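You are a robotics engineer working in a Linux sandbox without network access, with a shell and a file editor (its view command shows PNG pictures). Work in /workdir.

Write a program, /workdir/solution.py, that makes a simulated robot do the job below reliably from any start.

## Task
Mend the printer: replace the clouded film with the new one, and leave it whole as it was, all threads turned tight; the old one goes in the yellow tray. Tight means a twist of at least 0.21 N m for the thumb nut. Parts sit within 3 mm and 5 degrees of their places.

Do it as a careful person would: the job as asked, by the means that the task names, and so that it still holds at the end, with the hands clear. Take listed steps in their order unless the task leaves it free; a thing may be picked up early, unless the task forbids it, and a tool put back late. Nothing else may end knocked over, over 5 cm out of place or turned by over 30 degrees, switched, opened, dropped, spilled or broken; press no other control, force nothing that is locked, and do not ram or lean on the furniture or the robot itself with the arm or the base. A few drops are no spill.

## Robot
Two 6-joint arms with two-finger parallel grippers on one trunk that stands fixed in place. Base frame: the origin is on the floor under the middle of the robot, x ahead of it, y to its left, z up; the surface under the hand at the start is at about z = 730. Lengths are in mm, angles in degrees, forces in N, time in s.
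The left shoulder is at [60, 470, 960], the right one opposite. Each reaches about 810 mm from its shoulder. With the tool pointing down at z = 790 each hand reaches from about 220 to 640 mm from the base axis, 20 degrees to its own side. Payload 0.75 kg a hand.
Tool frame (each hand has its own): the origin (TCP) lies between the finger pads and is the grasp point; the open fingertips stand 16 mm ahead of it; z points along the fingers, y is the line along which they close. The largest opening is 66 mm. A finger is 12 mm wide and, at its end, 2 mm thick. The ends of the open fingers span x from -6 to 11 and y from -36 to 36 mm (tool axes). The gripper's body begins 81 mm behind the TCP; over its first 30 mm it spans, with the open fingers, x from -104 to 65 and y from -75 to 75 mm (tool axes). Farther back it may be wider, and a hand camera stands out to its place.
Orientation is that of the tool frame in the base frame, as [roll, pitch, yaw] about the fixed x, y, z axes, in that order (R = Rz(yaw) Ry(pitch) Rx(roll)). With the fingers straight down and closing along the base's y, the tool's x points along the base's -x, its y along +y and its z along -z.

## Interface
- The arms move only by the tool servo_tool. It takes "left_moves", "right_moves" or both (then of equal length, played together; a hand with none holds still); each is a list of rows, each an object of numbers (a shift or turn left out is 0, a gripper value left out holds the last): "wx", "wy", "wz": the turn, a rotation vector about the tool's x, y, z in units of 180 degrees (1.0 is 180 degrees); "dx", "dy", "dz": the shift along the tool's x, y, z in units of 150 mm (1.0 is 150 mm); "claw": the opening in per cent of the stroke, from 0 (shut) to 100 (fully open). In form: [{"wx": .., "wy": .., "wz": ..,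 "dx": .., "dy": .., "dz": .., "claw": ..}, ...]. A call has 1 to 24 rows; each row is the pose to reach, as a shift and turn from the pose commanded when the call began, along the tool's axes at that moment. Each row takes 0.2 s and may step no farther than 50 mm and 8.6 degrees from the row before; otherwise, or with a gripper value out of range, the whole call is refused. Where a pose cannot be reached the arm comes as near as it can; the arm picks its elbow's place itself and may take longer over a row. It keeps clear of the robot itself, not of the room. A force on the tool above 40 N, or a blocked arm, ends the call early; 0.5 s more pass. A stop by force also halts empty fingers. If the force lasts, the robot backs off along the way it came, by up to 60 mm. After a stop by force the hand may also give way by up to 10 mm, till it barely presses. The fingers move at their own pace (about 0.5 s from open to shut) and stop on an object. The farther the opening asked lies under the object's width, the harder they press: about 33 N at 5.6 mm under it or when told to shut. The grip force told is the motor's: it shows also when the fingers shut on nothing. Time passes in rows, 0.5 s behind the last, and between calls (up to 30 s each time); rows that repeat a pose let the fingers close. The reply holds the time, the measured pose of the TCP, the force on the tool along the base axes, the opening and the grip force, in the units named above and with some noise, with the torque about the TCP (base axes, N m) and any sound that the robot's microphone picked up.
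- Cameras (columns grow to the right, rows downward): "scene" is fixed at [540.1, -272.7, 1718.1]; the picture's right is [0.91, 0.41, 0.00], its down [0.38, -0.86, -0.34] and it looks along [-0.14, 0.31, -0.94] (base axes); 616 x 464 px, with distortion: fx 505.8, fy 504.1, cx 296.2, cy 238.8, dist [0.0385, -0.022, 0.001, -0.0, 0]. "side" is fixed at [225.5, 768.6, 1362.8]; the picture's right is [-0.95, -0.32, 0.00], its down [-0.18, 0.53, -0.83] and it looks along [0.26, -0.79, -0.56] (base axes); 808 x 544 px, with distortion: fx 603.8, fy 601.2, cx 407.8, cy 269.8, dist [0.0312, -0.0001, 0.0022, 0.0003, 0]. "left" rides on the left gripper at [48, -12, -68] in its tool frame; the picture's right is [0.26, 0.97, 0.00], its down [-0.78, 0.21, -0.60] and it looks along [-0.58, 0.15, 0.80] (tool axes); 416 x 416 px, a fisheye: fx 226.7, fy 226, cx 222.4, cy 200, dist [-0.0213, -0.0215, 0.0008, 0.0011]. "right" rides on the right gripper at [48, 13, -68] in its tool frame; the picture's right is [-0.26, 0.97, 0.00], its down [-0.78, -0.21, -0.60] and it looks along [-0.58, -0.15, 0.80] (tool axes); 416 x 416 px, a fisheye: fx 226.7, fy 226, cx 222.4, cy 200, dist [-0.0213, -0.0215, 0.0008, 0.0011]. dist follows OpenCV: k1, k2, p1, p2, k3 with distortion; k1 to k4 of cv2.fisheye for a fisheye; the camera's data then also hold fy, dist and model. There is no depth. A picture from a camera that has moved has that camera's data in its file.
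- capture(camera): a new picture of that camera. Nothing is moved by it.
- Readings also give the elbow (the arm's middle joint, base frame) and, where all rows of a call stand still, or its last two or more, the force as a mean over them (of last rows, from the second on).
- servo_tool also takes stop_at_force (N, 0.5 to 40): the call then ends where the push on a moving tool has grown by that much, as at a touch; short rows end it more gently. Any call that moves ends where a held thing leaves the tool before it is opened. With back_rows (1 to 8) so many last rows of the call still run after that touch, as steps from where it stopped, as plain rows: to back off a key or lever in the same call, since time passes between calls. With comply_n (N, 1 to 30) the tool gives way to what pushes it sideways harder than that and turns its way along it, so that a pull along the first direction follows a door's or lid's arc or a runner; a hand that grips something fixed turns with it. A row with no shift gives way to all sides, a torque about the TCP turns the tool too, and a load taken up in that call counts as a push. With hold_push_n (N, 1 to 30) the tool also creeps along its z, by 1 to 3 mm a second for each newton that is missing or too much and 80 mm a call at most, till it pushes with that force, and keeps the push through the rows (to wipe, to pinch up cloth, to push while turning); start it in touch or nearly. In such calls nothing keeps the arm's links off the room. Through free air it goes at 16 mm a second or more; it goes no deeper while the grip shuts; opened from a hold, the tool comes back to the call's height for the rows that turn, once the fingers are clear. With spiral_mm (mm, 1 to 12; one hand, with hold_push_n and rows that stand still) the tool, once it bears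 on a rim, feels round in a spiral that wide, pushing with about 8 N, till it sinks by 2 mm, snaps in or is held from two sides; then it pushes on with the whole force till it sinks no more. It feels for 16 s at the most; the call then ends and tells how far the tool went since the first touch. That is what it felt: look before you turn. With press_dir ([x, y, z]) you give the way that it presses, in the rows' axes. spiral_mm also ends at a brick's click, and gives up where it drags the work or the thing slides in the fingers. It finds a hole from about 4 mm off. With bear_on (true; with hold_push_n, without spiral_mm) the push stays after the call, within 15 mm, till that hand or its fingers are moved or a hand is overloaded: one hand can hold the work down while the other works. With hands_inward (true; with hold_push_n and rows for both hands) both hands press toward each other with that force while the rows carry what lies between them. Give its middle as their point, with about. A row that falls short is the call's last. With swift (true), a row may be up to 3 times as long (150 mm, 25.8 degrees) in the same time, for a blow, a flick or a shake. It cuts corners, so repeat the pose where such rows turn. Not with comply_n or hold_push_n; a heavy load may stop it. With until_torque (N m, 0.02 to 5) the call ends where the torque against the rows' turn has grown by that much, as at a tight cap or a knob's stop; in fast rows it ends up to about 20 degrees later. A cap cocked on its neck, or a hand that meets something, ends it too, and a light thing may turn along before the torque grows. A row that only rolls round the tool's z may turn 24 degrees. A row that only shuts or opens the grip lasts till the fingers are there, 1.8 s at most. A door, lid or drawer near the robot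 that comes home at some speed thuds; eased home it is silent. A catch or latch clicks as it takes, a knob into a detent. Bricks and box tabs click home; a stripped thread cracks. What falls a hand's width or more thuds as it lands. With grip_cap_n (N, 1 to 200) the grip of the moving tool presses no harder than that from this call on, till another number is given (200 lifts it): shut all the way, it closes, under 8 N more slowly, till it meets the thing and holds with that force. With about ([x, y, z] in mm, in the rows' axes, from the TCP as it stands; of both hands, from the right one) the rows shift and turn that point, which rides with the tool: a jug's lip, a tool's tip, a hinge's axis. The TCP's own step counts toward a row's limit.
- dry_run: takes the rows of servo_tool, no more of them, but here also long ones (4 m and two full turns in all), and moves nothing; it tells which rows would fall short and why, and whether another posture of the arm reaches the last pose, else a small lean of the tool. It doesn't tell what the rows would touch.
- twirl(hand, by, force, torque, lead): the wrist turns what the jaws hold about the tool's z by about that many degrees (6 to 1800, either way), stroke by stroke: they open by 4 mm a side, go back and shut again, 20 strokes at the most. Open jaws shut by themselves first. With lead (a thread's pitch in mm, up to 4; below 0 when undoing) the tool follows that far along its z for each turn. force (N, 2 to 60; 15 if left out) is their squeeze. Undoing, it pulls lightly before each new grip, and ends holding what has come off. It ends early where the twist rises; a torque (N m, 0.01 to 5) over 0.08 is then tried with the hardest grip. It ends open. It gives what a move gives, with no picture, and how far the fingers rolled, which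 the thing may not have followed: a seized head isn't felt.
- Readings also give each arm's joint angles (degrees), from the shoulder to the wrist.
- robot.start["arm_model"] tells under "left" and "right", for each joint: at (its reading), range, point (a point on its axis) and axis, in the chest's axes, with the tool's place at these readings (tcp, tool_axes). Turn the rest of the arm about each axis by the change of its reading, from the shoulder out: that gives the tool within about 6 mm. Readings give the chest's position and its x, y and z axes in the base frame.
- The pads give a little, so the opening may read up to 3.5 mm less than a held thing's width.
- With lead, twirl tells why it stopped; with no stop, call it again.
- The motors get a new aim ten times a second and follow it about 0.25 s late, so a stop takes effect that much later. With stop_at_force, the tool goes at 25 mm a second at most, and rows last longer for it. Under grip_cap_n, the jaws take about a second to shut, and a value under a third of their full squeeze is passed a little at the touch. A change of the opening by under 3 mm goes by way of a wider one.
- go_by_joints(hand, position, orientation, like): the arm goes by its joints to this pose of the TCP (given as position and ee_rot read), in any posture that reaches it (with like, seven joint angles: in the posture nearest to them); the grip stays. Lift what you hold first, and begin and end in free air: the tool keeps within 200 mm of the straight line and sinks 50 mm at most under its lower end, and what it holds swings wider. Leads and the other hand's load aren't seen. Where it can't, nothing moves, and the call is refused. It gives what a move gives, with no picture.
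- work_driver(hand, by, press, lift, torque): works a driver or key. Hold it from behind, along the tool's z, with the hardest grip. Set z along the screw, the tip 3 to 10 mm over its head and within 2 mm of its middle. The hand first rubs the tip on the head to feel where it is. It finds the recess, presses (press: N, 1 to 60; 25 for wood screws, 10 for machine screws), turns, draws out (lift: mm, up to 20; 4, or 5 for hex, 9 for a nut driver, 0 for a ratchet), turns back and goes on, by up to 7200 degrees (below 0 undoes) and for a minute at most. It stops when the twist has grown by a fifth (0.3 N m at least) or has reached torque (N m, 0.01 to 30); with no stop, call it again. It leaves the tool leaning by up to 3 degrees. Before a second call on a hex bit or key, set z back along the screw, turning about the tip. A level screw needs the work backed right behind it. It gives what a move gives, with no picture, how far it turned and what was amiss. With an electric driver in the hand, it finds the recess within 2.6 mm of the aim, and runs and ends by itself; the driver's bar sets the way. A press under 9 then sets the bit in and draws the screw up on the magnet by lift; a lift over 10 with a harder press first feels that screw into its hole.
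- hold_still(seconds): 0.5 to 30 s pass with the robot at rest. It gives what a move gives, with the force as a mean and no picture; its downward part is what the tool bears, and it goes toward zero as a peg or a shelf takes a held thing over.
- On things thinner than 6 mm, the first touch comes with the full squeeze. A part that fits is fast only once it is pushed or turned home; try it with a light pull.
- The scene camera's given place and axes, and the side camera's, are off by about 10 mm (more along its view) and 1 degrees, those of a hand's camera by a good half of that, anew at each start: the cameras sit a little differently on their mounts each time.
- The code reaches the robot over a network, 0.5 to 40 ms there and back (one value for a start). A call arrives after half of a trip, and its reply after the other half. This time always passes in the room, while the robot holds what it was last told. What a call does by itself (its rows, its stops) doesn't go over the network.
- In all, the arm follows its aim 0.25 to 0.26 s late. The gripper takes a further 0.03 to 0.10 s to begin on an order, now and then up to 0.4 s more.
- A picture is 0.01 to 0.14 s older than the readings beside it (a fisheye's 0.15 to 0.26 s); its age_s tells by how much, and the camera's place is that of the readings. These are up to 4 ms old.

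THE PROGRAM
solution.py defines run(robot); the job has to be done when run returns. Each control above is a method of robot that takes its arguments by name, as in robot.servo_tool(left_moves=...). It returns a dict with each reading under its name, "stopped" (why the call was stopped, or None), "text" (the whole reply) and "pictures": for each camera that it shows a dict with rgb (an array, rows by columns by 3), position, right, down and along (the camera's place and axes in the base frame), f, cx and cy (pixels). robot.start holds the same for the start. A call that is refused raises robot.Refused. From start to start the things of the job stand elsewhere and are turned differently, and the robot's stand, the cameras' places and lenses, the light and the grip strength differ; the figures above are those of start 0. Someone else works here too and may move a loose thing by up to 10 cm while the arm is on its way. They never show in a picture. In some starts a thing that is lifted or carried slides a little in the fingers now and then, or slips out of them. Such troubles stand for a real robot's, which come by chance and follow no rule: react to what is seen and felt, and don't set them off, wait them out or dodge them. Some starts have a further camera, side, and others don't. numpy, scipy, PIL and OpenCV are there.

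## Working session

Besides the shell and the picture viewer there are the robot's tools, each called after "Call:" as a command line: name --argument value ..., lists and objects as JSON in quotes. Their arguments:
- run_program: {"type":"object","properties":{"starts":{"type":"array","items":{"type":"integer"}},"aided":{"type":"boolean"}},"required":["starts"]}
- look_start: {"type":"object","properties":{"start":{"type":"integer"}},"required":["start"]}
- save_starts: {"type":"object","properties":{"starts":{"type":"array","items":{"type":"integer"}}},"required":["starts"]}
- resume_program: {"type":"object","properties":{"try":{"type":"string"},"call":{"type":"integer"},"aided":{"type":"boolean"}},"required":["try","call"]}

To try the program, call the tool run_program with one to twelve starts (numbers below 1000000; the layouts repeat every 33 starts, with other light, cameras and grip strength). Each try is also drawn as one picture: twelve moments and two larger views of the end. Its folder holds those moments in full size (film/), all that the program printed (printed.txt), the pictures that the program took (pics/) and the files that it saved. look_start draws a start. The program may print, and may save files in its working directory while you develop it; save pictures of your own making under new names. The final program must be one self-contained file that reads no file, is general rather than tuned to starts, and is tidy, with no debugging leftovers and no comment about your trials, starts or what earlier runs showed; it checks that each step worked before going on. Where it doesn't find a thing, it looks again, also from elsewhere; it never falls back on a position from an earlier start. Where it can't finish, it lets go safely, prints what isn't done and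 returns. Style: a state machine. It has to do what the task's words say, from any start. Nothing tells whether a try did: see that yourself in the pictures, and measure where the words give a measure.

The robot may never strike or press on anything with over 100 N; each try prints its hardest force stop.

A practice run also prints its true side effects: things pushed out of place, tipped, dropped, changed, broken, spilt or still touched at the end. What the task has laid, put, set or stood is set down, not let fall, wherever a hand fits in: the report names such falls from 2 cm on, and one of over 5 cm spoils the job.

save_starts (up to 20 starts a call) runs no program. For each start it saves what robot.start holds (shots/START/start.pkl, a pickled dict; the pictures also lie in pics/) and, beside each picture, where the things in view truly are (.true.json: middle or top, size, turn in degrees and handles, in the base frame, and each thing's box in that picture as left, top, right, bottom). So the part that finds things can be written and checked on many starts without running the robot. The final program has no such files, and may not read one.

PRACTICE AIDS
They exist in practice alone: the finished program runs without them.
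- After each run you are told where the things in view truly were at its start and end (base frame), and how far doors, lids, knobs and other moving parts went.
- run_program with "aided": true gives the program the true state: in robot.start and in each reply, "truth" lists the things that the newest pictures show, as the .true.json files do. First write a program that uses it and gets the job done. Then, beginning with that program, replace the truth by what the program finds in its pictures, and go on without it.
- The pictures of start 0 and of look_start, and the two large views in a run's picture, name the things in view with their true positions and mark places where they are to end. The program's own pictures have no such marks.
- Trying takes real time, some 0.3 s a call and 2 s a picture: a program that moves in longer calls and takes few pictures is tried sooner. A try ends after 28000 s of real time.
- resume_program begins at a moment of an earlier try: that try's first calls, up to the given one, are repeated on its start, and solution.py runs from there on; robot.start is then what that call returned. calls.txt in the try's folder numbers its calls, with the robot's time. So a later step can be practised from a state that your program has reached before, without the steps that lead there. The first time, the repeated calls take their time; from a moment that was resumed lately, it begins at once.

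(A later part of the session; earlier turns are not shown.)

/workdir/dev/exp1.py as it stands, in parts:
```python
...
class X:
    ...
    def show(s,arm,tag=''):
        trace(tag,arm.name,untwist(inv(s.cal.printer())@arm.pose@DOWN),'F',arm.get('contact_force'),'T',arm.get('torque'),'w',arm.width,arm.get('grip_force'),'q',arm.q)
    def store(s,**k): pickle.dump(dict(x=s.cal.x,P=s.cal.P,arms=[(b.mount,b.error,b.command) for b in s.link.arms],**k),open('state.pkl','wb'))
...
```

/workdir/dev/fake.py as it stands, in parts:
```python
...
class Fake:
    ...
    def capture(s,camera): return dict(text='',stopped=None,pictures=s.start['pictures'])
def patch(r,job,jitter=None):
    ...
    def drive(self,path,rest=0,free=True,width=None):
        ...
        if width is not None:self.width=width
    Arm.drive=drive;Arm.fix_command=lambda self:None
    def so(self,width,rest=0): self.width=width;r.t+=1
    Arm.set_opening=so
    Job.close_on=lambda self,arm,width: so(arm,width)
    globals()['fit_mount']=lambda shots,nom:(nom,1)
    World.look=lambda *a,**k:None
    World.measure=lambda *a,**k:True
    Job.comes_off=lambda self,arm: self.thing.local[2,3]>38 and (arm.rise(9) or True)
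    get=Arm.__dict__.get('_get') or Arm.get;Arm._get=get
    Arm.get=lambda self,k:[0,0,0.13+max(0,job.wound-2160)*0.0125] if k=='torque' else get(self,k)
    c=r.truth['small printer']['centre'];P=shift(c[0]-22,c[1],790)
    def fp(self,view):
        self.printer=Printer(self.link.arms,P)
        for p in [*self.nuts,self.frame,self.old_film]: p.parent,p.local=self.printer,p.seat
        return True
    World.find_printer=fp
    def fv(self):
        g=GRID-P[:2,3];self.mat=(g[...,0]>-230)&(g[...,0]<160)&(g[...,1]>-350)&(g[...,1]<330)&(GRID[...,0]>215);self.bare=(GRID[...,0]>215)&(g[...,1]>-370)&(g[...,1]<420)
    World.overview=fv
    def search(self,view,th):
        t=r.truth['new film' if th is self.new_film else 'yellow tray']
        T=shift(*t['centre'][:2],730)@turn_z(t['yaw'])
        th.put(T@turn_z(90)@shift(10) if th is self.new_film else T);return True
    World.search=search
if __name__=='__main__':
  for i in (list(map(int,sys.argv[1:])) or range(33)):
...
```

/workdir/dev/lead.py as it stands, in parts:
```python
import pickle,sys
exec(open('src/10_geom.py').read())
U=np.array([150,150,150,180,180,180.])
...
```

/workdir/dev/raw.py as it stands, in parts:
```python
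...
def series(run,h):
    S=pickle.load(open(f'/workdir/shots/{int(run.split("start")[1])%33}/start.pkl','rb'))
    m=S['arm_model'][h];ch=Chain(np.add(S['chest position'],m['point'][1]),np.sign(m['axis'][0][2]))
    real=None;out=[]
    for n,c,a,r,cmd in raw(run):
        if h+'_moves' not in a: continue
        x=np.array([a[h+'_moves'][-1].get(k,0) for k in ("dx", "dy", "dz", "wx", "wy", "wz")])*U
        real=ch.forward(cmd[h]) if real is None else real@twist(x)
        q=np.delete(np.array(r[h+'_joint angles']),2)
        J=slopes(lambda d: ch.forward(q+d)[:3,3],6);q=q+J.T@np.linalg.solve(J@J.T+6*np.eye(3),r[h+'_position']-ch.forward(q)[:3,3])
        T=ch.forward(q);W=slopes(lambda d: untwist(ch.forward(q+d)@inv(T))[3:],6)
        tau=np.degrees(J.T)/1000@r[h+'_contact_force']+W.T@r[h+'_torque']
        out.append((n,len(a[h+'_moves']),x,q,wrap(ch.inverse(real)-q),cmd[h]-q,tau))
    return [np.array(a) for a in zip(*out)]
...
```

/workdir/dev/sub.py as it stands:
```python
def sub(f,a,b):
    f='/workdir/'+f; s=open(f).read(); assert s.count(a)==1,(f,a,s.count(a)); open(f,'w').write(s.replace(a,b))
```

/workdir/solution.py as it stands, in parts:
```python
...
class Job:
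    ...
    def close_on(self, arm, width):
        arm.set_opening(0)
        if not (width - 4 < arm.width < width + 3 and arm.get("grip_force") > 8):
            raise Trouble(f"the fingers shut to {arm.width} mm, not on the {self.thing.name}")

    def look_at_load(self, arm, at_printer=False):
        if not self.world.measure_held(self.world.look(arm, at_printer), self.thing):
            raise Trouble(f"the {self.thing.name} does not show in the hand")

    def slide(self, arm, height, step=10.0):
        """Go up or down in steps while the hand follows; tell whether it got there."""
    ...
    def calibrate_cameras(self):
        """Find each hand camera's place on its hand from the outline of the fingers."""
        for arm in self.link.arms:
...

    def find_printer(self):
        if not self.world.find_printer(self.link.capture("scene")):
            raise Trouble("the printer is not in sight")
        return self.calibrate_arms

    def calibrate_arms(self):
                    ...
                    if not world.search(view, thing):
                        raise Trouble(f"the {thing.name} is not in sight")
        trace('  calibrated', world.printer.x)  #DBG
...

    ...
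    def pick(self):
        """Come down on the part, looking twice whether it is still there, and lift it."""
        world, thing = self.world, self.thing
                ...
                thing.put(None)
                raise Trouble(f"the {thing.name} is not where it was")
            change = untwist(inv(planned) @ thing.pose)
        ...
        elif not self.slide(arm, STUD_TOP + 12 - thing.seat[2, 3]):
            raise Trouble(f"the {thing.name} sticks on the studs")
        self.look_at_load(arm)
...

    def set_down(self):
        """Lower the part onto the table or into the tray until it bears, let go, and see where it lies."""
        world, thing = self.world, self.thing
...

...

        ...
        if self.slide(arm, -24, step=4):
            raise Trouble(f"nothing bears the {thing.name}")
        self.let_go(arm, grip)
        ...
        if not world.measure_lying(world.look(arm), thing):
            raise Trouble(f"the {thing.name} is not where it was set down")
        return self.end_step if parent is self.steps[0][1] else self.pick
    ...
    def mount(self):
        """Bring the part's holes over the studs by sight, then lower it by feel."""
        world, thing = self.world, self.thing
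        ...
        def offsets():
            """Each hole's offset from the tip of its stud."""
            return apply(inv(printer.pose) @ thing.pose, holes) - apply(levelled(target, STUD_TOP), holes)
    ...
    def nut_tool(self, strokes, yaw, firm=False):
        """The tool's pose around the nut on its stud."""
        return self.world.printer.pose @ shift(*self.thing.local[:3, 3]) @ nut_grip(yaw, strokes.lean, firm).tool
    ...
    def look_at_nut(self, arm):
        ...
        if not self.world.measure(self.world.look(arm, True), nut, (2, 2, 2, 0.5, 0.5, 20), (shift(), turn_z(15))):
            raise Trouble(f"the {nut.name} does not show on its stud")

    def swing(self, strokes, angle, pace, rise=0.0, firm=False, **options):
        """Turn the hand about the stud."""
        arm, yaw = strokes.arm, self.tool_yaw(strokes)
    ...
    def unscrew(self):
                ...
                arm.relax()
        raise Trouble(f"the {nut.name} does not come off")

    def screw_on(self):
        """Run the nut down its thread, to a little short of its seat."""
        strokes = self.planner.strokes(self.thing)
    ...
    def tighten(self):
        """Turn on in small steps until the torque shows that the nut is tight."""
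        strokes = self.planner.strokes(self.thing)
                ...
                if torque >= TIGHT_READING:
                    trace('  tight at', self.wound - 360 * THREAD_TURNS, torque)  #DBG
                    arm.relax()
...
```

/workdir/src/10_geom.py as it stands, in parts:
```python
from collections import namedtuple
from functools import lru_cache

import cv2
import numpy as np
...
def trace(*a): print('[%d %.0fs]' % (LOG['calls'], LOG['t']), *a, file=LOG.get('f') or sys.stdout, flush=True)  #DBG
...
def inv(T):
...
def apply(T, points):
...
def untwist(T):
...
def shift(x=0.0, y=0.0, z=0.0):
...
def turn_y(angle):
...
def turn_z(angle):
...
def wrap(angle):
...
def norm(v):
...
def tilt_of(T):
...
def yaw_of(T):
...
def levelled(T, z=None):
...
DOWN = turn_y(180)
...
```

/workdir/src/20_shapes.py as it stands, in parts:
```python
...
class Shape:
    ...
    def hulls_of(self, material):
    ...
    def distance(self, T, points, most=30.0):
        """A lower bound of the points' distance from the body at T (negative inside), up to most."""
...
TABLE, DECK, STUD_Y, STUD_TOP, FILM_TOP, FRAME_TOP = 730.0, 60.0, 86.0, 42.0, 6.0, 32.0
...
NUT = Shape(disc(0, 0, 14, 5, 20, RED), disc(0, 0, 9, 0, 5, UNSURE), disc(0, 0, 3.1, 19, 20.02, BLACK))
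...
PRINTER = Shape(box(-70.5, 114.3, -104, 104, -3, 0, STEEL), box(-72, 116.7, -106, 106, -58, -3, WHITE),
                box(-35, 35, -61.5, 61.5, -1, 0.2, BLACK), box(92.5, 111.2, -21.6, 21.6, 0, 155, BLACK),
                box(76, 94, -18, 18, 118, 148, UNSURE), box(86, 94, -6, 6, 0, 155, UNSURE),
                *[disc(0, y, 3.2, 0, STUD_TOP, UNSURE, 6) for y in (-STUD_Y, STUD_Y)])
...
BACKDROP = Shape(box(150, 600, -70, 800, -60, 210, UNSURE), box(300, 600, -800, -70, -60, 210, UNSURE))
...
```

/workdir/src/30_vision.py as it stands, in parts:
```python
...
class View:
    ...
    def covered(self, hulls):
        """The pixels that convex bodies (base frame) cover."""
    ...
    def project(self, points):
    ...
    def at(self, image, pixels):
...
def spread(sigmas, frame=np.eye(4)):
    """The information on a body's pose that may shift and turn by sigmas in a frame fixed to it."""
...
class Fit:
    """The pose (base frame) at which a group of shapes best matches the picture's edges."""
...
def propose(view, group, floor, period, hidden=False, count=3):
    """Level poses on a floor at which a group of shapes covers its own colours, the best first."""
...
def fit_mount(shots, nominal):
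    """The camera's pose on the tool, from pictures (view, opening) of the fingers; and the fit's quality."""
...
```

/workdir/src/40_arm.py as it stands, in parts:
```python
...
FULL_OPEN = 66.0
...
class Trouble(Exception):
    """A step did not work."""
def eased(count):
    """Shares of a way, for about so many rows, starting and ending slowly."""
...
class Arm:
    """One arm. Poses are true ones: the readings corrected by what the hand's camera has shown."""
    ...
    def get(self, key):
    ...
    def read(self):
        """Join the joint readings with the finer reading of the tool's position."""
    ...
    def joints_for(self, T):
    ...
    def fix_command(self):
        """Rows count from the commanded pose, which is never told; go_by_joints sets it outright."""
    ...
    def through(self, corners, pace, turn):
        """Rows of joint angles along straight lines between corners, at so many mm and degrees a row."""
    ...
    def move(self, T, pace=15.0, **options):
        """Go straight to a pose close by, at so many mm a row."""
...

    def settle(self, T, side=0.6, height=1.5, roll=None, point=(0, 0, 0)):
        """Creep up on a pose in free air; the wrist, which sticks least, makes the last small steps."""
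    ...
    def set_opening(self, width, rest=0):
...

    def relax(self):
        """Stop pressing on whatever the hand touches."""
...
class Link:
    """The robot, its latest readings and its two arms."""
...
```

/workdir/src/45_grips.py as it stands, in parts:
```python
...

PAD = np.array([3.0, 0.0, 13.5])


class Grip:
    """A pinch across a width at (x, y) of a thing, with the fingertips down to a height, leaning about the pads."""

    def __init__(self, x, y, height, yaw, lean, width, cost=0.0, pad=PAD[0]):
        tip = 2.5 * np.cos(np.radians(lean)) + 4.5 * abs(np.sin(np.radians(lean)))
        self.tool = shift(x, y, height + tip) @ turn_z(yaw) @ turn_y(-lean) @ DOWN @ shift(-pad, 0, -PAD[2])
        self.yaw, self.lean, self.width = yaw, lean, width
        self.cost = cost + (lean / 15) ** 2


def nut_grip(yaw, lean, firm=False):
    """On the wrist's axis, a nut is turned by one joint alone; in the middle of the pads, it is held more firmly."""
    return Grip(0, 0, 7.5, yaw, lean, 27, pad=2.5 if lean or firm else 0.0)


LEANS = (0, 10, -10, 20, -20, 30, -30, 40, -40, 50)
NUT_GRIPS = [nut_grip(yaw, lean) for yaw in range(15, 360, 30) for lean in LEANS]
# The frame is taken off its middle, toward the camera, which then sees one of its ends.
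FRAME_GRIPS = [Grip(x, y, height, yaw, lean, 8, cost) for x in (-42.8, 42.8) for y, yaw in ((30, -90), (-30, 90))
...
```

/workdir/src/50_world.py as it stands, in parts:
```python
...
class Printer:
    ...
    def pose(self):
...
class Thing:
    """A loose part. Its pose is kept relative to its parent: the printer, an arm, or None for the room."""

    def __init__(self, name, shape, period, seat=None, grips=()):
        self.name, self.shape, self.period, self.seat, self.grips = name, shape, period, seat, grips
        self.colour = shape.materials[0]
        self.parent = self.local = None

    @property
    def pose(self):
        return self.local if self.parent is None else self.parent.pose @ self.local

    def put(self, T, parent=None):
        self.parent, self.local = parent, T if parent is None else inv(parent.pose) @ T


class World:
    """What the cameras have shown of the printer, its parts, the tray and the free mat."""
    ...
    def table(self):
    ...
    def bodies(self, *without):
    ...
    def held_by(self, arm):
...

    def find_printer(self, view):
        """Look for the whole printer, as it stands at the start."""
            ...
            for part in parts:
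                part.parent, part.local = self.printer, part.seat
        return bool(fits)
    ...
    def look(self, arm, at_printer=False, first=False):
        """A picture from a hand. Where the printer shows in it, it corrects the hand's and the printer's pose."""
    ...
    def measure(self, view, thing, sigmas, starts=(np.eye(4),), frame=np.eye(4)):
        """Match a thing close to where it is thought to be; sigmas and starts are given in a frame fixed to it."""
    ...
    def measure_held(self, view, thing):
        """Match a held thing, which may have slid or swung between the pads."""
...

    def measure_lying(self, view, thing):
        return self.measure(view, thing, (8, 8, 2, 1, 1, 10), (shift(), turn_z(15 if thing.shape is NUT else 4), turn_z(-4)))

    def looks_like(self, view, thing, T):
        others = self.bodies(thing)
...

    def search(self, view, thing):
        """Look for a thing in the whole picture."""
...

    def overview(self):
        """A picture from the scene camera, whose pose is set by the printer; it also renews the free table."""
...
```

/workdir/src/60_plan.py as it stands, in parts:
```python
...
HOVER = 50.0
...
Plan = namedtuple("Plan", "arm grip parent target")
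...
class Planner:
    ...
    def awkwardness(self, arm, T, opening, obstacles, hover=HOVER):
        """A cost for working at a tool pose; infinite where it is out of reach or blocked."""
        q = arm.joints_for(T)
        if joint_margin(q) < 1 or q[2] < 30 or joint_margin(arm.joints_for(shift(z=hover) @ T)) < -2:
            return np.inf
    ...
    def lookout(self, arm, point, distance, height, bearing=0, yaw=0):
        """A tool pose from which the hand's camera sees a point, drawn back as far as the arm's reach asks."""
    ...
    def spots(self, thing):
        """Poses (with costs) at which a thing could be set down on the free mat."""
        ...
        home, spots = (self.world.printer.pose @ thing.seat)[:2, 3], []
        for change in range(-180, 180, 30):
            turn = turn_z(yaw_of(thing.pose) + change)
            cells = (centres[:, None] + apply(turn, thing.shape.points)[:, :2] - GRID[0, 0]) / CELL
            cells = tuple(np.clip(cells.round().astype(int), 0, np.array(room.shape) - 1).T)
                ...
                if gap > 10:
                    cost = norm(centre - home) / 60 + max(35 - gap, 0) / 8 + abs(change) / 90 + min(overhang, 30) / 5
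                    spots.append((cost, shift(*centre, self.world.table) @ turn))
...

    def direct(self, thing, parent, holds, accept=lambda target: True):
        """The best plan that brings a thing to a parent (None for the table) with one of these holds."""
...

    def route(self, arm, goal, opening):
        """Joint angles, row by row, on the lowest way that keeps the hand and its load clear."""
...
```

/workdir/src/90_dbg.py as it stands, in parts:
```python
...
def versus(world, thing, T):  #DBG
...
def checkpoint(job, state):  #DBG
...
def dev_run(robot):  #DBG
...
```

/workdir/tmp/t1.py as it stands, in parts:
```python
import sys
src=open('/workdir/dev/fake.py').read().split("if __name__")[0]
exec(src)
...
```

View /workdir/tmp/m.png

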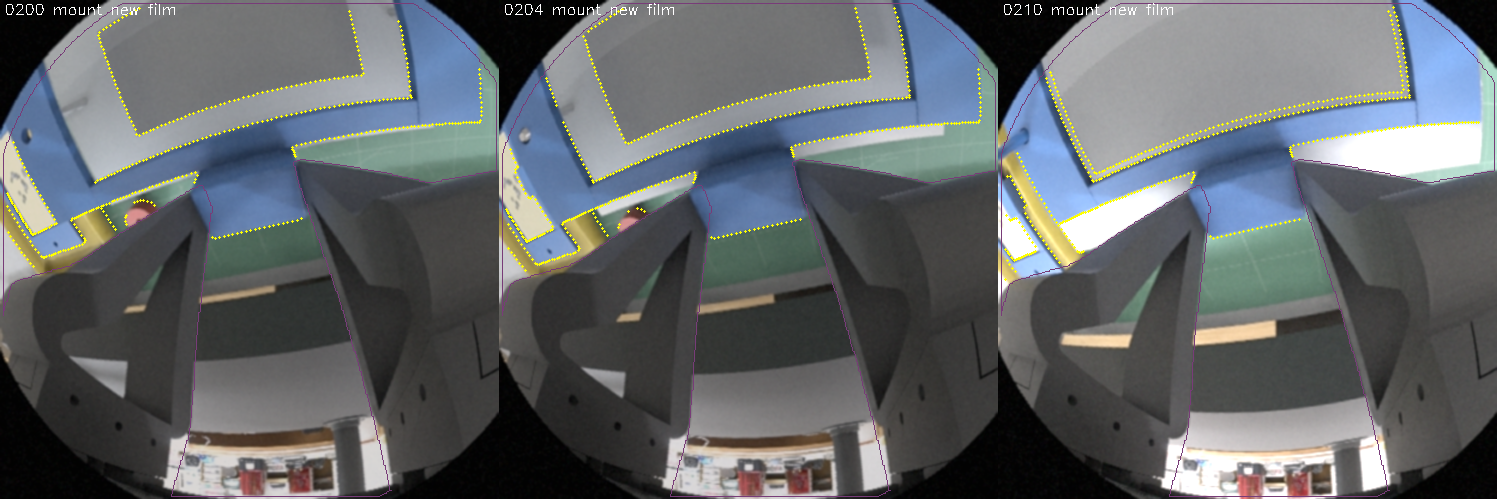

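```bash
cd /workdir && export OMP_NUM_THREADS=1 OPENBLAS_NUM_THREADS=1 && mkdir -p old/src_b && cp src/* old/src_b/ && cat > src/70_job.py <<'E'
# ---------------------------------------------------------------------------
# The job
# ---------------------------------------------------------------------------

THREAD, PITCH = 6 * 360, 1.0
# The wrist's friction is part of the torque reading, so tight is asked for with a wide margin over 0.21 N m.
TIGHT_READING = 0.48
NUT_OPENING = 41
MOST_TROUBLES = 8
# Where to aim, beside the studs as seen, after so many misses.
AIMS = ((0, 0), (0, 0), (0, 2.5), (0, -2.5), (2.5, 0), (-2.5, 0))


class Job:
    """A state machine: each state is a method that returns the next state, and any trouble leads to recover."""

    def __init__(self, robot):
        self.link = Link(robot)
        self.world = World(self.link)
        self.planner = Planner(self.world)
        self.resting, self.calibrated = set(), set()
        self.arm = self.thing = self.goal = self.plan = None
        self.troubles, self.misses = Counter(), Counter()

    def run(self, state=None):
        state = state or self.decide
        while state:
            checkpoint(self, state)  #DBG
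            try:
                state = state()
            except Trouble as trouble:
                trace('TROUBLE', trouble)  #DBG
                print(f"{state.__name__}: {trouble}")
                self.troubles[self.thing] += 1
                if sum(self.troubles.values()) > globals().get('STOP_AFTER', 99): return checkpoint(self, self.recover)  #DBG
                state = self.recover if self.troubles[self.thing] <= MOST_TROUBLES else self.give_up

    # Moves that several states share

    @staticmethod
    def rest_pose(arm, yaw=0):
        return shift(400, arm.side * 500, 1080) @ turn_z(arm.side * yaw) @ turn_y(-55) @ DOWN

    def rest(self, *arms):
        for arm in arms:
            if arm not in self.resting:
                arm.drive(self.planner.route(arm, self.rest_pose(arm), arm.width))
                arm.fix_command()
                self.resting.add(arm)

    def travel(self, arm, T, opening=None):
        self.rest(*[other for other in self.link.arms if other is not arm])
        self.resting.discard(arm)
        self.arm = arm
        arm.drive(self.planner.route(arm, T, opening or arm.width), rest=2, width=opening)

    def close_on(self, arm, width):
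        arm.set_opening(0)
        trace('  grip', arm.width, arm.get('grip_force'))  #DBG
        if not arm.grips(width):
            raise Trouble(f"the fingers shut to {arm.width} mm, not on the {self.thing.name}")

    def let_go(self, arm):
        arm.relax()
        arm.set_opening(min(arm.width + 12, FULL_OPEN))

    def look_at_load(self, arm, at_printer=False):
        if not self.world.measure_held(self.world.look(arm, at_printer), self.thing):
            raise Trouble(f"the {self.thing.name} does not show in the hand")

    # Choosing what comes next

    def open_steps(self):
        """What is left to do, in order: (thing, where it goes), with None for the table."""
        world = self.world
        stack = [world.new_film, world.frame, *world.nuts[::-1]]
        steps = [(part, world.printer) for part in stack if not (part.mounted and part.fast)]
        if not world.in_tray(world.old_film):
            steps.insert(0, (world.old_film, world.tray))
        lowest = min([part.seat[2, 3] for part in stack if not part.mounted] + [FRAME_TOP])
        return [(part, None) for part in stack[::-1] if part.mounted and part.seat[2, 3] > lowest] + steps

    def decide(self):
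        world = self.world
        if any(arm.mount is None for arm in self.link.arms):
            return self.calibrate_cameras
        if world.printer is None:
            return self.find_printer
        if len(self.calibrated) < 2:
            return self.calibrate_arm
        world.survey()
        steps = self.open_steps()
        if not steps:
            return self.inspect
        self.thing, self.goal = steps[0]
        if any(thing.lost for thing in world.things):
            return self.find
        if self.thing.shape is NUT and self.thing.mounted:
            return self.screw_on if self.goal else self.unscrew
        return self.pick

    # Getting to know the scene

    def calibrate_cameras(self):
        """Find each hand camera's place on its hand from the outline of the fingers."""
        for arm in self.link.arms:
            best = 0.0
            for yaw in (0, -25, 25):
                arm.drive(arm.through([arm.q, arm.joints_for(self.rest_pose(arm, yaw))], 55, 16))
                arm.fix_command()
                shots = []
                for width in (FULL_OPEN, 48):
                    arm.set_opening(width, rest=1)
                    shots.append((self.link.capture(arm.name, False), arm.width))
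                mount, quality = fit_mount(shots, inv(arm.pose) @ shots[-1][0].pose)
                trace('  mount', arm.name, quality, mount[:3, 3])  #DBG
                if quality >= best:
                    arm.mount, best = mount, quality
                if best > 0.85:
                    break
            self.resting.add(arm)
        return self.decide

    def find_printer(self):
        """Look from above, and failing that from each hand in turn."""
        if self.world.find_printer(self.link.capture("scene")):
            return self.decide
        for arm in self.link.arms:
            home = arm.q
            high = shift(300, arm.side * 130, 1060) @ turn_z(arm.side * -30) @ DOWN
            arm.drive(arm.through([home, arm.joints_for(high)], 55, 16), rest=2, width=FULL_OPEN)
            view = self.link.capture(arm.name)
            arm.drive(arm.through([arm.q, home], 55, 16))
            if self.world.find_printer(view):
                return self.decide
        raise Trouble("the printer is not in sight")

    def calibrate_arm(self):
        """Learn the offsets of one arm's joints from three views of the printer."""
        arm = next(arm for arm in self.link.arms[::-1] if arm not in self.calibrated)
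        for index, place in enumerate(((150, 190, 0, 30), (110, 110, -20, 10), (110, 120, 30, -30))):
            self.travel(arm, self.planner.lookout(arm, self.world.printer.pose[:3, 3], *place), FULL_OPEN)
            self.world.look(arm, True, index == 0)
        self.rest(arm)
        self.calibrated.add(arm)
        return self.decide

    def find(self):
        """Look for a lost thing from above, then from the hands: where it was seen last, and all over the mat."""
        world = self.world
        thing = self.thing = next(thing for thing in world.things if thing.lost)
        self.rest(*self.link.arms)
        world.search(world.overview(), thing)
        thing.lost = True
        points = [] if thing.local is None else [thing.pose[:3, 3]] * 2
        points += list(apply(world.printer.pose, [(0, 0, 0), (-140, 0, -DECK), (-30, -240, -DECK), (-30, 240, -DECK)]))
        for index, point in enumerate(points):
            arm = self.link.arms[bool(point[1] < 0)]
            self.travel(arm, self.planner.lookout(arm, point, 30, 170, 0, 60 * (index % 2)), FULL_OPEN)
            if world.search(world.look(arm), thing):
                return self.decide
        raise Trouble(f"the {thing.name} is not in sight")

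    # Moving one part

    def pick(self):
        """Come down on the part, looking twice whether it is still there, and lift it."""
        world, thing = self.world, self.thing
        self.plan = arm, grip, _, _ = self.planner.plan(thing, self.goal)
        mounted, planned = thing.mounted, thing.pose
        self.travel(arm, shift(z=HOVER) @ planned @ grip.tool, grip.width + 14)
        for height in (18, 0):
            view = world.look(arm, mounted)
            if not (mounted or world.locate(view, thing)):
                raise Trouble(f"the {thing.name} is not where it was")
            change = untwist(inv(planned) @ thing.pose)
            if norm(change[:3]) > 15 or norm(change[3:]) > (25 if thing.shape is NUT else 8):
                raise Trouble(f"the {thing.name} has moved")
            arm.move(shift(z=height) @ thing.pose @ grip.tool, pace=10, rest=1)
        arm.settle(thing.pose @ grip.tool, side=0.8)
        self.close_on(arm, grip.width)
        thing.put(thing.pose, arm)
        if not mounted:
            arm.rise(35, free=False, rest=1)
        elif not arm.slide(STUD_TOP + 12 - thing.seat[2, 3], step=10):
            raise Trouble(f"the {thing.name} sticks on the studs")
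        self.look_at_load(arm)
        return self.mount if self.plan.parent is world.printer else self.set_down

    def set_down(self):
        """Lower the part onto the table or into the tray until it bears, let go, and see where it lies."""
        world, thing = self.world, self.thing
        arm, _, parent, target = self.plan

        def tool(height):
            return shift(z=height) @ (target if parent is None else parent.pose @ target) @ inv(thing.local)

        self.travel(arm, tool(45 if parent else 35))
        view = world.look(arm)
        seen = world.measure_held(view, thing)
        if parent:
            planned = parent.pose
            if not world.locate(view, parent) or norm(untwist(inv(planned) @ parent.pose)) > 25:
                raise Trouble("the tray has moved")
            arm.settle(tool(40), side=2, height=6)
        if seen:
            arm.move(tool(14), pace=10, free=False)
        if arm.slide(tool(-20)[2, 3] - arm.pose[2, 3], step=5):
            raise Trouble(f"nothing bears the {thing.name}")
        if seen and arm.pose[2, 3] > tool(9)[2, 3]:
            raise Trouble(f"something lies under the {thing.name}")
        self.let_go(arm)
        thing.put(thing.pose)
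        arm.rise(HOVER, rest=1)
        if not world.locate(world.look(arm), thing):
            raise Trouble(f"the {thing.name} is not where it was set down")
        if parent and not world.in_tray(thing):
            raise Trouble(f"the {thing.name} is not all in the tray")
        return self.decide

    def mount(self):
        """Bring the part's holes over the studs by sight, then lower it by feel."""
        world, thing = self.world, self.thing
        arm, _, printer, target = self.plan
        holes = np.array([(0, 0, 0)] if thing.shape is NUT else [(0, -STUD_Y, 0), (0, STUD_Y, 0)])
        aim = AIMS[self.misses[thing] % len(AIMS)]

        def tool(height):
            return printer.pose @ shift(*aim, STUD_TOP + height - target[2, 3]) @ target @ inv(thing.local)

        def offsets():
            """Each hole's offset from the tip of its stud."""
            return apply(inv(printer.pose) @ thing.pose, holes) - apply(levelled(target, STUD_TOP), holes)

        self.travel(arm, tool(18))
        self.look_at_load(arm, True)
        for height in (6, 3, 3):
            arm.settle(tool(height), side=0.4, height=2, point=thing.local[:3, 3])
            self.look_at_load(arm, True)
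            trace('  offsets', offsets().ravel())  #DBG
            if norm(offsets()[:, :2] - aim).max() < 0.8 and height < 6:
                break
        arm.slide(-9 - offsets()[:, 2].mean(), step=4.5)
        self.look_at_load(arm)
        trace('  offsets', offsets().ravel())  #DBG
        if offsets()[:, 2].max() > -2 or norm(offsets()[:, :2]).max() > 3:
            self.misses[thing] += 1
            raise Trouble(f"the {thing.name} missed a stud")
        if thing.shape is NUT:
            thing.put(thing.pose, printer)
            thing.undone, thing.fast = THREAD, False
            return self.screw_on
        arm.slide(target[2, 3] - STUD_TOP - offsets()[:, 2].mean() - 4, step=8)
        self.let_go(arm)
        thing.put(printer.pose @ thing.seat)
        arm.rise(HOVER, rest=1)
        if not (world.locate(world.look(arm), thing) and thing.mounted):
            raise Trouble(f"the {thing.name} is not down in its place")
        return self.decide

    # Turning a nut

    def nut_tool(self, strokes, yaw, firm=False):
        """The tool's pose around the nut on its stud."""
        return self.world.printer.pose @ shift(*self.thing.local[:3, 3]) @ nut_grip(yaw, strokes.lean, firm).tool

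    def tool_yaw(self, strokes):
        yaw = yaw_of(inv(self.world.printer.pose) @ strokes.arm.pose @ DOWN)
        middle = (strokes.low + strokes.high) / 2
        return middle + wrap(yaw - middle)

    def look_at_nut(self, arm):
        nut = self.thing
        nut.local = shift(*nut.seat[:2, 3], nut.local[2, 3]) @ turn_z(yaw_of(nut.local))
        if not self.world.measure(self.world.look(arm, True), nut, (2, 2, 2, 0.5, 0.5, 20), (shift(), turn_z(15))):
            nut.lost = True
            raise Trouble(f"the {nut.name} does not show on its stud")

    def swing(self, strokes, angle, pace, rise=0.0, firm=False, **options):
        """Turn the hand about the stud."""
        arm, yaw = strokes.arm, self.tool_yaw(strokes)
        shares = eased(abs(angle) / pace) if strokes.lean else np.linspace(0, 1, int(abs(angle) / pace) + 2)[1:]
        path = [arm.joints_for(shift(z=rise * f) @ self.nut_tool(strokes, yaw + angle * f, firm)) for f in (0, *shares)]
        arm.drive(arm.q + np.array(path[1:]) - path[0], **options)

    def grip_flats(self, strokes, near, firm=False):
        """Bring the open fingers to a pair of the nut's flats close to a yaw, and shut on them."""
        def flats(yaw):
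            return yaw + (yaw_of(self.thing.local) - yaw) % 30 - 15

        arm = strokes.arm
        yaw = flats(np.clip(near, strokes.low + 15, strokes.high - 15))
        if norm((arm.pose - self.nut_tool(strokes, self.tool_yaw(strokes)))[:3, 3]) < 8:
            self.swing(strokes, yaw - self.tool_yaw(strokes), 14 if strokes.lean else 23, width=NUT_OPENING, rest=2)
        else:
            self.travel(arm, shift(z=25) @ self.nut_tool(strokes, yaw), NUT_OPENING)
            self.look_at_nut(arm)
            arm.move(self.nut_tool(strokes, yaw), pace=10, rest=1)
        self.look_at_nut(arm)
        arm.settle(self.nut_tool(strokes, np.clip(flats(yaw), strokes.low, strokes.high), firm), side=1.0, roll=5)
        self.close_on(arm, NUT_WIDTH)

    def turn_nut(self, strokes, angle, press=0.0, firm=False):
        nut, rise = self.thing, PITCH * angle / 360
        nut.local, nut.undone, nut.fast = nut.local @ shift(z=rise) @ turn_z(angle), nut.undone + angle, False
        self.swing(strokes, angle, 10 if strokes.lean or firm else 23, rise - press, firm, free=False)
        trace('   turned %.0f to %.0f' % (angle, nut.undone), 'z %.1f' % nut.local[2, 3], strokes.arm.get('contact_force'), strokes.arm.get('torque'), strokes.arm.width, (inv(self.nut_tool(strokes, self.tool_yaw(strokes), firm)) @ strokes.arm.pose)[:3, 3], round(self.tool_yaw(strokes), 1))  #DBG

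    def unscrew(self):
        """Turn the nut up stroke by stroke, and lift it off once it is past the thread's end."""
        nut, strokes = self.thing, self.planner.strokes(self.thing)
        arm = strokes.arm
        while True:
            self.grip_flats(strokes, strokes.low)
            self.turn_nut(strokes, np.clip(THREAD + 120 - nut.undone, 30, strokes.high - self.tool_yaw(strokes)))
            if nut.undone > THREAD + 60:
                break
        nut.put(nut.pose, arm)
        if not arm.slide(12, step=4):
            nut.undone = THREAD - 200
            raise Trouble(f"the {nut.name} does not come off")
        arm.rise(10, rest=1)
        self.look_at_load(arm)
        self.plan = self.planner.plan(nut, None)
        return self.set_down

    def screw_on(self):
        """Run the nut down its thread, to a little short of its seat."""
        nut, strokes = self.thing, self.planner.strokes(self.thing)
        gripped = strokes.arm.grips(NUT_WIDTH)
        while nut.undone > 50:
            if not gripped:
                self.grip_flats(strokes, strokes.high)
            angle = min(self.tool_yaw(strokes) - strokes.low, nut.undone - 35)
            self.turn_nut(strokes, -angle, press=1.0 if nut.undone > THREAD - 360 else 0.0)
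            gripped = False
        return self.tighten

    def tighten(self):
        """Turn on in small steps until the torque shows that the nut is tight."""
        nut, strokes = self.thing, self.planner.strokes(self.thing)
        arm, limit = strokes.arm, nut.undone - 540
        while nut.undone > limit:
            self.grip_flats(strokes, (strokes.low + strokes.high) / 2 + 55, firm=True)
            torque = 0.0
            while self.tool_yaw(strokes) > strokes.low + 12:
                self.turn_nut(strokes, -12 if torque < 0.25 else -5, firm=True)
                torque = arm.get("torque")[2]
                if torque >= TIGHT_READING:
                    trace('  tight at', nut.undone, torque)  #DBG
                    nut.undone, nut.fast = 0.0, True
                    self.let_go(arm)
                    arm.rise(25, rest=1)
                    self.look_at_nut(arm)
                    return self.decide
        raise Trouble(f"the {nut.name} does not get tight")

    # Ending, and going on after trouble

    def inspect(self):
        """Look the printer over and take the hands away."""
        world = self.world
        arm = self.link.arms[bool(world.printer.pose[1, 3] < 0)]
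        self.travel(arm, self.planner.lookout(arm, world.printer.pose[:3, 3], 40, 140, 0, 45), FULL_OPEN)
        view = world.look(arm, True)
        for self.thing in (world.new_film, world.frame, *world.nuts):
            if not (world.locate(view, self.thing) and self.thing.mounted):
                raise Trouble(f"the {self.thing.name} does not show in its place")
        self.rest(*self.link.arms)
        world.survey()
        if self.open_steps():
            raise Trouble("a part has left its place")
        print("The new film is in, both thumb nuts are tight, and the clouded film lies in the tray.")

    def recover(self):
        """Stop pressing. Carry on with a part that is still held clear of the studs; else let go and back off."""
        arm, world = self.arm, self.world
        if arm is None or arm in self.resting:
            return self.decide
        arm.relax()
        load = world.held_by(arm)
        if load and arm.width > 3 and arm.get("grip_force") > 8:
            if not world.on_studs(load):
                arm.rise(20, free=False, rest=1)
                seen = world.measure_held(world.look(arm), load)
                world.survey()
                onward = seen and self.troubles[load] % 3 and not world.tray.lost
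                self.plan = self.planner.plan(load, self.goal if onward else None)
                return self.mount if self.plan.parent is world.printer else self.set_down
            arm.slide(-STUD_TOP, step=5)
        self.let_go(arm)
        if load:
            load.put(load.pose)
            load.lost = True
        arm.rise(30, free=False)
        return self.decide

    def give_up(self):
        """Lower what is held until it bears, let go, take the hands away and tell what is not done."""
        arm, world = self.arm, self.world
        steps = self.open_steps() if world.printer else []
        if arm and arm not in self.resting:
            with suppress(Trouble):
                if world.held_by(arm) and arm.width > 3:
                    arm.slide(world.table - arm.pose[2, 3], step=8)
            with suppress(Trouble):
                self.let_go(arm)
                arm.rise(30, free=False)
                self.rest(arm)
        print("The printer is not mended.")
        for thing, goal in steps:
            what = "taken off" if goal is None else "put in the tray" if goal is world.tray else "fitted"
            print(f"Not done: the {thing.name} is not {what}.")


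def run(robot):
    if dev_run(robot): return  #DBG
    Job(robot).run()
E
python3 - <<'E'
exec(open('dev/sub.py').read())
sub('src/10_geom.py','from collections import namedtuple\n','from collections import Counter, namedtuple\nfrom contextlib import suppress\n')
sub('src/40_arm.py','''    def settle(self''','''    def slide(self, height, step):
        """Go up or down in steps for as long as the hand follows; tell whether it got there."""
        start = self.pose
        for z in np.linspace(0, height, int(np.ceil(abs(height) / step)) + 1)[1:]:
            self.move(shift(z=z) @ start, pace=5, free=False)
            lag = (start[2, 3] + z - self.pose[2, 3]) * np.sign(height)
            trace('   slide %.1f lag %.1f' % (z, lag), (self.pose - start)[:2, 3], self.get('contact_force'))  #DBG
            if lag > (8 if height > 0 else 5):
                return False
        return True

    def settle(self''')
sub('src/40_arm.py','''    def relax(self''','''    def grips(self, width):
        return width - 4 < self.width < width + 3 and self.get("grip_force") > 8

    def relax(self''')
f='src/45_grips.py';s=open(f).read()
a=s.index('PAD =');b=s.index('LEANS =')
s=s[:a]+'''PAD = np.array([3.0, 0.0, 13.5])
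NUT_WIDTH = 27.0
# tool is the tool's pose in the thing's frame.
Grip = namedtuple("Grip", "tool width cost")


def pinch(x, y, height, yaw, lean, width, cost=0.0, pad=PAD[0]):
    """A grip across a width at (x, y) of a thing, with the fingertips down to a height, leaning about the pads."""
    tip = 2.5 * np.cos(np.radians(lean)) + 4.5 * abs(np.sin(np.radians(lean)))
    tool = shift(x, y, height + tip) @ turn_z(yaw) @ turn_y(-lean) @ DOWN @ shift(-pad, 0, -PAD[2])
    return Grip(tool, width, cost + (lean / 15) ** 2)


def nut_grip(yaw, lean, firm=False):
    """On the wrist's axis, a nut is turned by one joint alone; in the middle of the pads, it is held more firmly."""
    return pinch(0, 0, 7.5, yaw, lean, NUT_WIDTH, pad=2.5 if lean or firm else 0.0)


'''+s[b:].replace('[Grip(','[pinch(')
open(f,'w').write(s)

f='src/50_world.py';s=open(f).read()
s=s.replace('''        self.parent = self.local = None

''','''        self.parent = self.local = None
        self.lost = True
        self.fast, self.undone = True, 0.0

    @property
    def mounted(self):
        return isinstance(self.parent, Printer)

''')
s=s.replace('''T if parent is None else inv(parent.pose) @ T
''','''T if parent is None else inv(parent.pose) @ T
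        self.lost = False
''')
s=s.replace('''    """A loose part. Its pose is kept relative to its parent: the printer, an arm, or None for the room."""''','''    """A loose part. Its pose is kept relative to its parent: the printer, an arm, or None for the room.

    A nut is fast when it is tight, and undone by so many degrees from there.
    """''')
s=s.replace("part.parent, part.local = self.printer, part.seat","part.parent, part.local, part.lost = self.printer, part.seat, False")
s=s.replace('''    def find_printer(self''','''    def in_tray(self, thing):
        if thing.lost or self.tray.lost or thing.parent:
            return False
        return (np.abs(apply(inv(self.tray.pose) @ thing.pose, thing.shape.points)) < (80, 120, 32)).all()

    def on_studs(self, thing):
        T = inv(self.printer.pose) @ thing.pose
        return norm((T - thing.seat)[:2, 3]) < 4 and T[2, 3] < STUD_TOP - 2

    def find_printer(self''')
a=s.index('    def measure_lying');b=s.index('    def looks_like')
s=s[:a]+'''    def locate(self, view, thing):
        """Match a thing that the hands don't hold where it was; if that is not convincing, in the whole picture."""
        return self.search(view, thing, [thing.pose @ turn_z(yaw) for yaw in (0, 15 if thing.shape is NUT else 4, -4)])

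'''+s[b:]
a=s.index('    def search');b=s.index('    def overview')
s=s[:a]+'''    def candidates(self, view, thing):
        """Poses at which a picture may show a thing: on the table, or on the printer."""
        others, P = self.bodies(thing), self.printer.pose
        alike = view.covered([apply(T, hull) for shape, T in others for hull in shape.hulls_of(thing.colour)])
        for floor in (self.table, P[2, 3]):
            for T in propose(view, [(thing.shape, shift())], floor, thing.period, alike):
                under = [(*T[:2, 3], self.table + 10)]
                if (PRINTER.distance(P, under) < 0) == (floor > self.table) and BACKDROP.distance(P, under) > 0:
                    yield T
        if thing.seat is not None and view.fisheye:
            yield P @ thing.seat

    def search(self, view, thing, guesses=()):
        """Put a thing where it best matches the picture; it is lost if it matches nowhere."""
        others, best, best_score = self.bodies(thing), None, 0
        belief = spread((10, 10, 2, 1, 1, 10) if view.fisheye else (10, 10, 0.2, 0.1, 0.1, 10))
        for T in chain(guesses, self.candidates(view, thing)):
            if any(shape is thing.shape and norm((place - T)[:3, 3]) < 20 for shape, place in others):
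                continue
            fit = Fit(view, [(thing.shape, shift())], T, belief, others, 14 if view.fisheye else 4)
            score = fit.count * fit.quality * (fit.quality > (0.5 if view.fisheye else 0.4))
            if score > best_score and self.looks_like(view, thing, fit.pose):
                best, best_score = fit, score
                if fit.quality > 0.88 and view.fisheye:
                    break
        trace('  search', view.camera, thing.name, *(('q %.2f' % best.quality, best.count, best.pose[:3, 3], round(yaw_of(best.pose)), versus(self, thing, best.pose)) if best else ['NOT FOUND']))  #DBG
        thing.lost = best is None
        if best:
            self.place(thing, best.pose)
        return not thing.lost

    def place(self, thing, T):
        """Note where a thing was seen: in its place on the printer, or loose."""
        thing.put(T)
        if thing.seat is not None:
            off = inv(self.printer.pose @ thing.seat) @ T
            turned = abs(wrap(yaw_of(off) * 360 / thing.period)) * thing.period / 360
            if norm(off[:2, 3]) < 4 and tilt_of(off) < 3:
                if thing.shape is NUT and -3 < off[2, 3] < 9:
                    thing.put(T, self.printer)
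                elif abs(off[2, 3]) < 3 and turned < 3:
                    thing.parent, thing.local = self.printer, thing.seat
            if thing.shape is NUT and not thing.mounted:
                thing.fast = False

    def survey(self):
        """See from above whether the loose things that no arm hides still lie where they did."""
        view = self.overview()
        for thing in self.things:
            if thing.local is None:
                self.search(view, thing)
            elif thing.parent is None and not thing.lost:
                pixels = view.project(apply(inv(view.pose) @ thing.pose, thing.shape.points))
                if (view.at(view.free, pixels) > 0).mean() > 0.6:
                    before = thing.pose
                    if self.search(view, thing, [before]) and norm(untwist(inv(before) @ thing.pose)[:3]) < 12:
                        thing.put(before)

'''+s[b:]
open(f,'w').write(s)
sub('src/10_geom.py','from functools import lru_cache\n','from functools import lru_cache\nfrom itertools import chain\n')

f='src/60_plan.py';s=open(f).read()
a=s.index('    def direct');b=s.index('    def route')
s=s[:a]+'''    def direct(self, thing, parent, holds, start, accept=lambda target: True):
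        """The best plan that brings a thing from a start to a parent (None for the table) with one of these holds."""
        if parent is None:
            targets = self.spots(thing)
        elif parent is self.world.tray:
            targets = [(0, turn_z(yaw) @ shift(15, 0, 4)) for yaw in (0, 180)]
        elif thing.shape is NUT:
            strokes = self.strokes(thing)
            for _, arm, grip in holds:
                target = nut_grip(strokes.high - 3, strokes.lean).tool @ inv(grip.tool)
                if arm is strokes.arm and tilt_of(target) < 5:
                    return Plan(arm, grip, parent, thing.seat @ turn_z(yaw_of(target)))
            return None
        else:
            targets = [(0, thing.seat @ turn_z(yaw)) for yaw in range(0, 360, thing.period)]
        obstacles, best, best_cost = self.obstacles(thing), None, np.inf
        for target_cost, target in targets:
            T = target if parent is None else parent.pose @ target
            for hold_cost, arm, grip in holds:
                if target_cost + hold_cost >= best_cost:
                    break
                cost = target_cost + hold_cost + abs(arm.joints_for(T @ grip.tool) - arm.joints_for(start @ grip.tool))[5] / 90
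                if cost < best_cost:
                    cost += self.awkwardness(arm, T @ grip.tool, grip.width + 12, obstacles)
                if cost < best_cost:
                    if not accept(T):
                        break
                    best, best_cost = Plan(arm, grip, parent, target), cost
        return best

    def plan(self, thing, parent):
        """A plan that brings a thing to a parent, or else to a spot on the table from which one does."""
        if thing.parent in self.arms:
            holds = [(0, thing.parent, Grip(inv(thing.local), thing.parent.width, 0))]
        else:
            holds = self.holds(thing, thing.pose)
        plan = self.direct(thing, parent, holds, thing.pose)
        if plan is None and parent is not None:
            plan = self.direct(thing, None, holds[:12], thing.pose,
                               lambda T: self.direct(thing, parent, self.holds(thing, T), T))
        if plan is None:
            raise Trouble(f"there is no way to move the {thing.name}")
        trace('  plan', thing.name, plan.arm.name, 'yaw', round(yaw_of(plan.grip.tool @ DOWN)), 'lean', round(np.degrees(np.arcsin(-plan.grip.tool[2, 0]))), type(plan.parent).__name__, plan.target[:3, 3], round(yaw_of(plan.target)))  #DBG
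        return plan

'''+s[b:]
s=s.replace(" + abs(change) / 90 + min(overhang"," + min(overhang").replace('''        for change in range(-180, 180, 30):
            turn = turn_z(yaw_of(thing.pose) + change)
''','''        for yaw in range(0, 360, 30):
            turn = turn_z(yaw_of(self.world.printer.pose) + yaw)
''').replace('q[2] < 30 or','q[2] < 35 or')
open(f,'w').write(s)

f='dev/fake.py';s=open(f).read()
a=s.index('    Job.comes_off');b=s.index('    get=Arm')
s=s[:a]+'''    def loc(self,view,th):
        self.place(th,th.pose);return True
    World.locate=loc
    Arm.grips=lambda self,w:abs(self.width-w)<1
'''+s[b:]
s=s.replace("max(0,job.wound-2160)","max(0,-job.thing.undone)").replace("p.parent,p.local=self.printer,p.seat","p.parent,p.local,p.lost=self.printer,p.seat,False")
s=s.replace("    World.search=search\n","""    def survey(self):
        fv(self)
        for th in self.things:
            if th.local is None: search(self,None,th)
    World.survey=survey
""")
open(f,'w').write(s)
E
(python3 dev/fake.py 1 6 10 > tmp/a.txt 2>&1 &  python3 dev/fake.py 7 0 24 > tmp/b.txt 2>&1; wait); cat tmp/a.txt tmp/b.txt | cut -c1-250; ./build.sh
```

```text
Traceback (most recent call last):
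  File "/workdir/dev/fake.py", line 61, in <module>
    job.run()
    ~~~~~~~^^
  File "/workdir/src/70_job.py", line 28, in run
    checkpoint(self, state)  #DBG
    ~~~~~~~~~~^^^^^^^^^^^^^
  File "/workdir/src/90_dbg.py", line 13, in checkpoint
    LOG['state'] = state.__name__ + (' ' + job.thing.name if job.steps else '')  #DBG
                                                             ^^^^^^^^^
AttributeError: 'Job' object has no attribute 'steps'
Traceback (most recent call last):
  File "/workdir/dev/fake.py", line 61, in <module>
    job.run()
    ~~~~~~~^^
  File "/workdir/src/70_job.py", line 28, in run
    checkpoint(self, state)  #DBG
    ~~~~~~~~~~^^^^^^^^^^^^^
  File "/workdir/src/90_dbg.py", line 13, in checkpoint
    LOG['state'] = state.__name__ + (' ' + job.thing.name if job.steps else '')  #DBG
                                                             ^^^^^^^^^
AttributeError: 'Job' object has no attribute 'steps'
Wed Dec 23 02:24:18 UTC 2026
```

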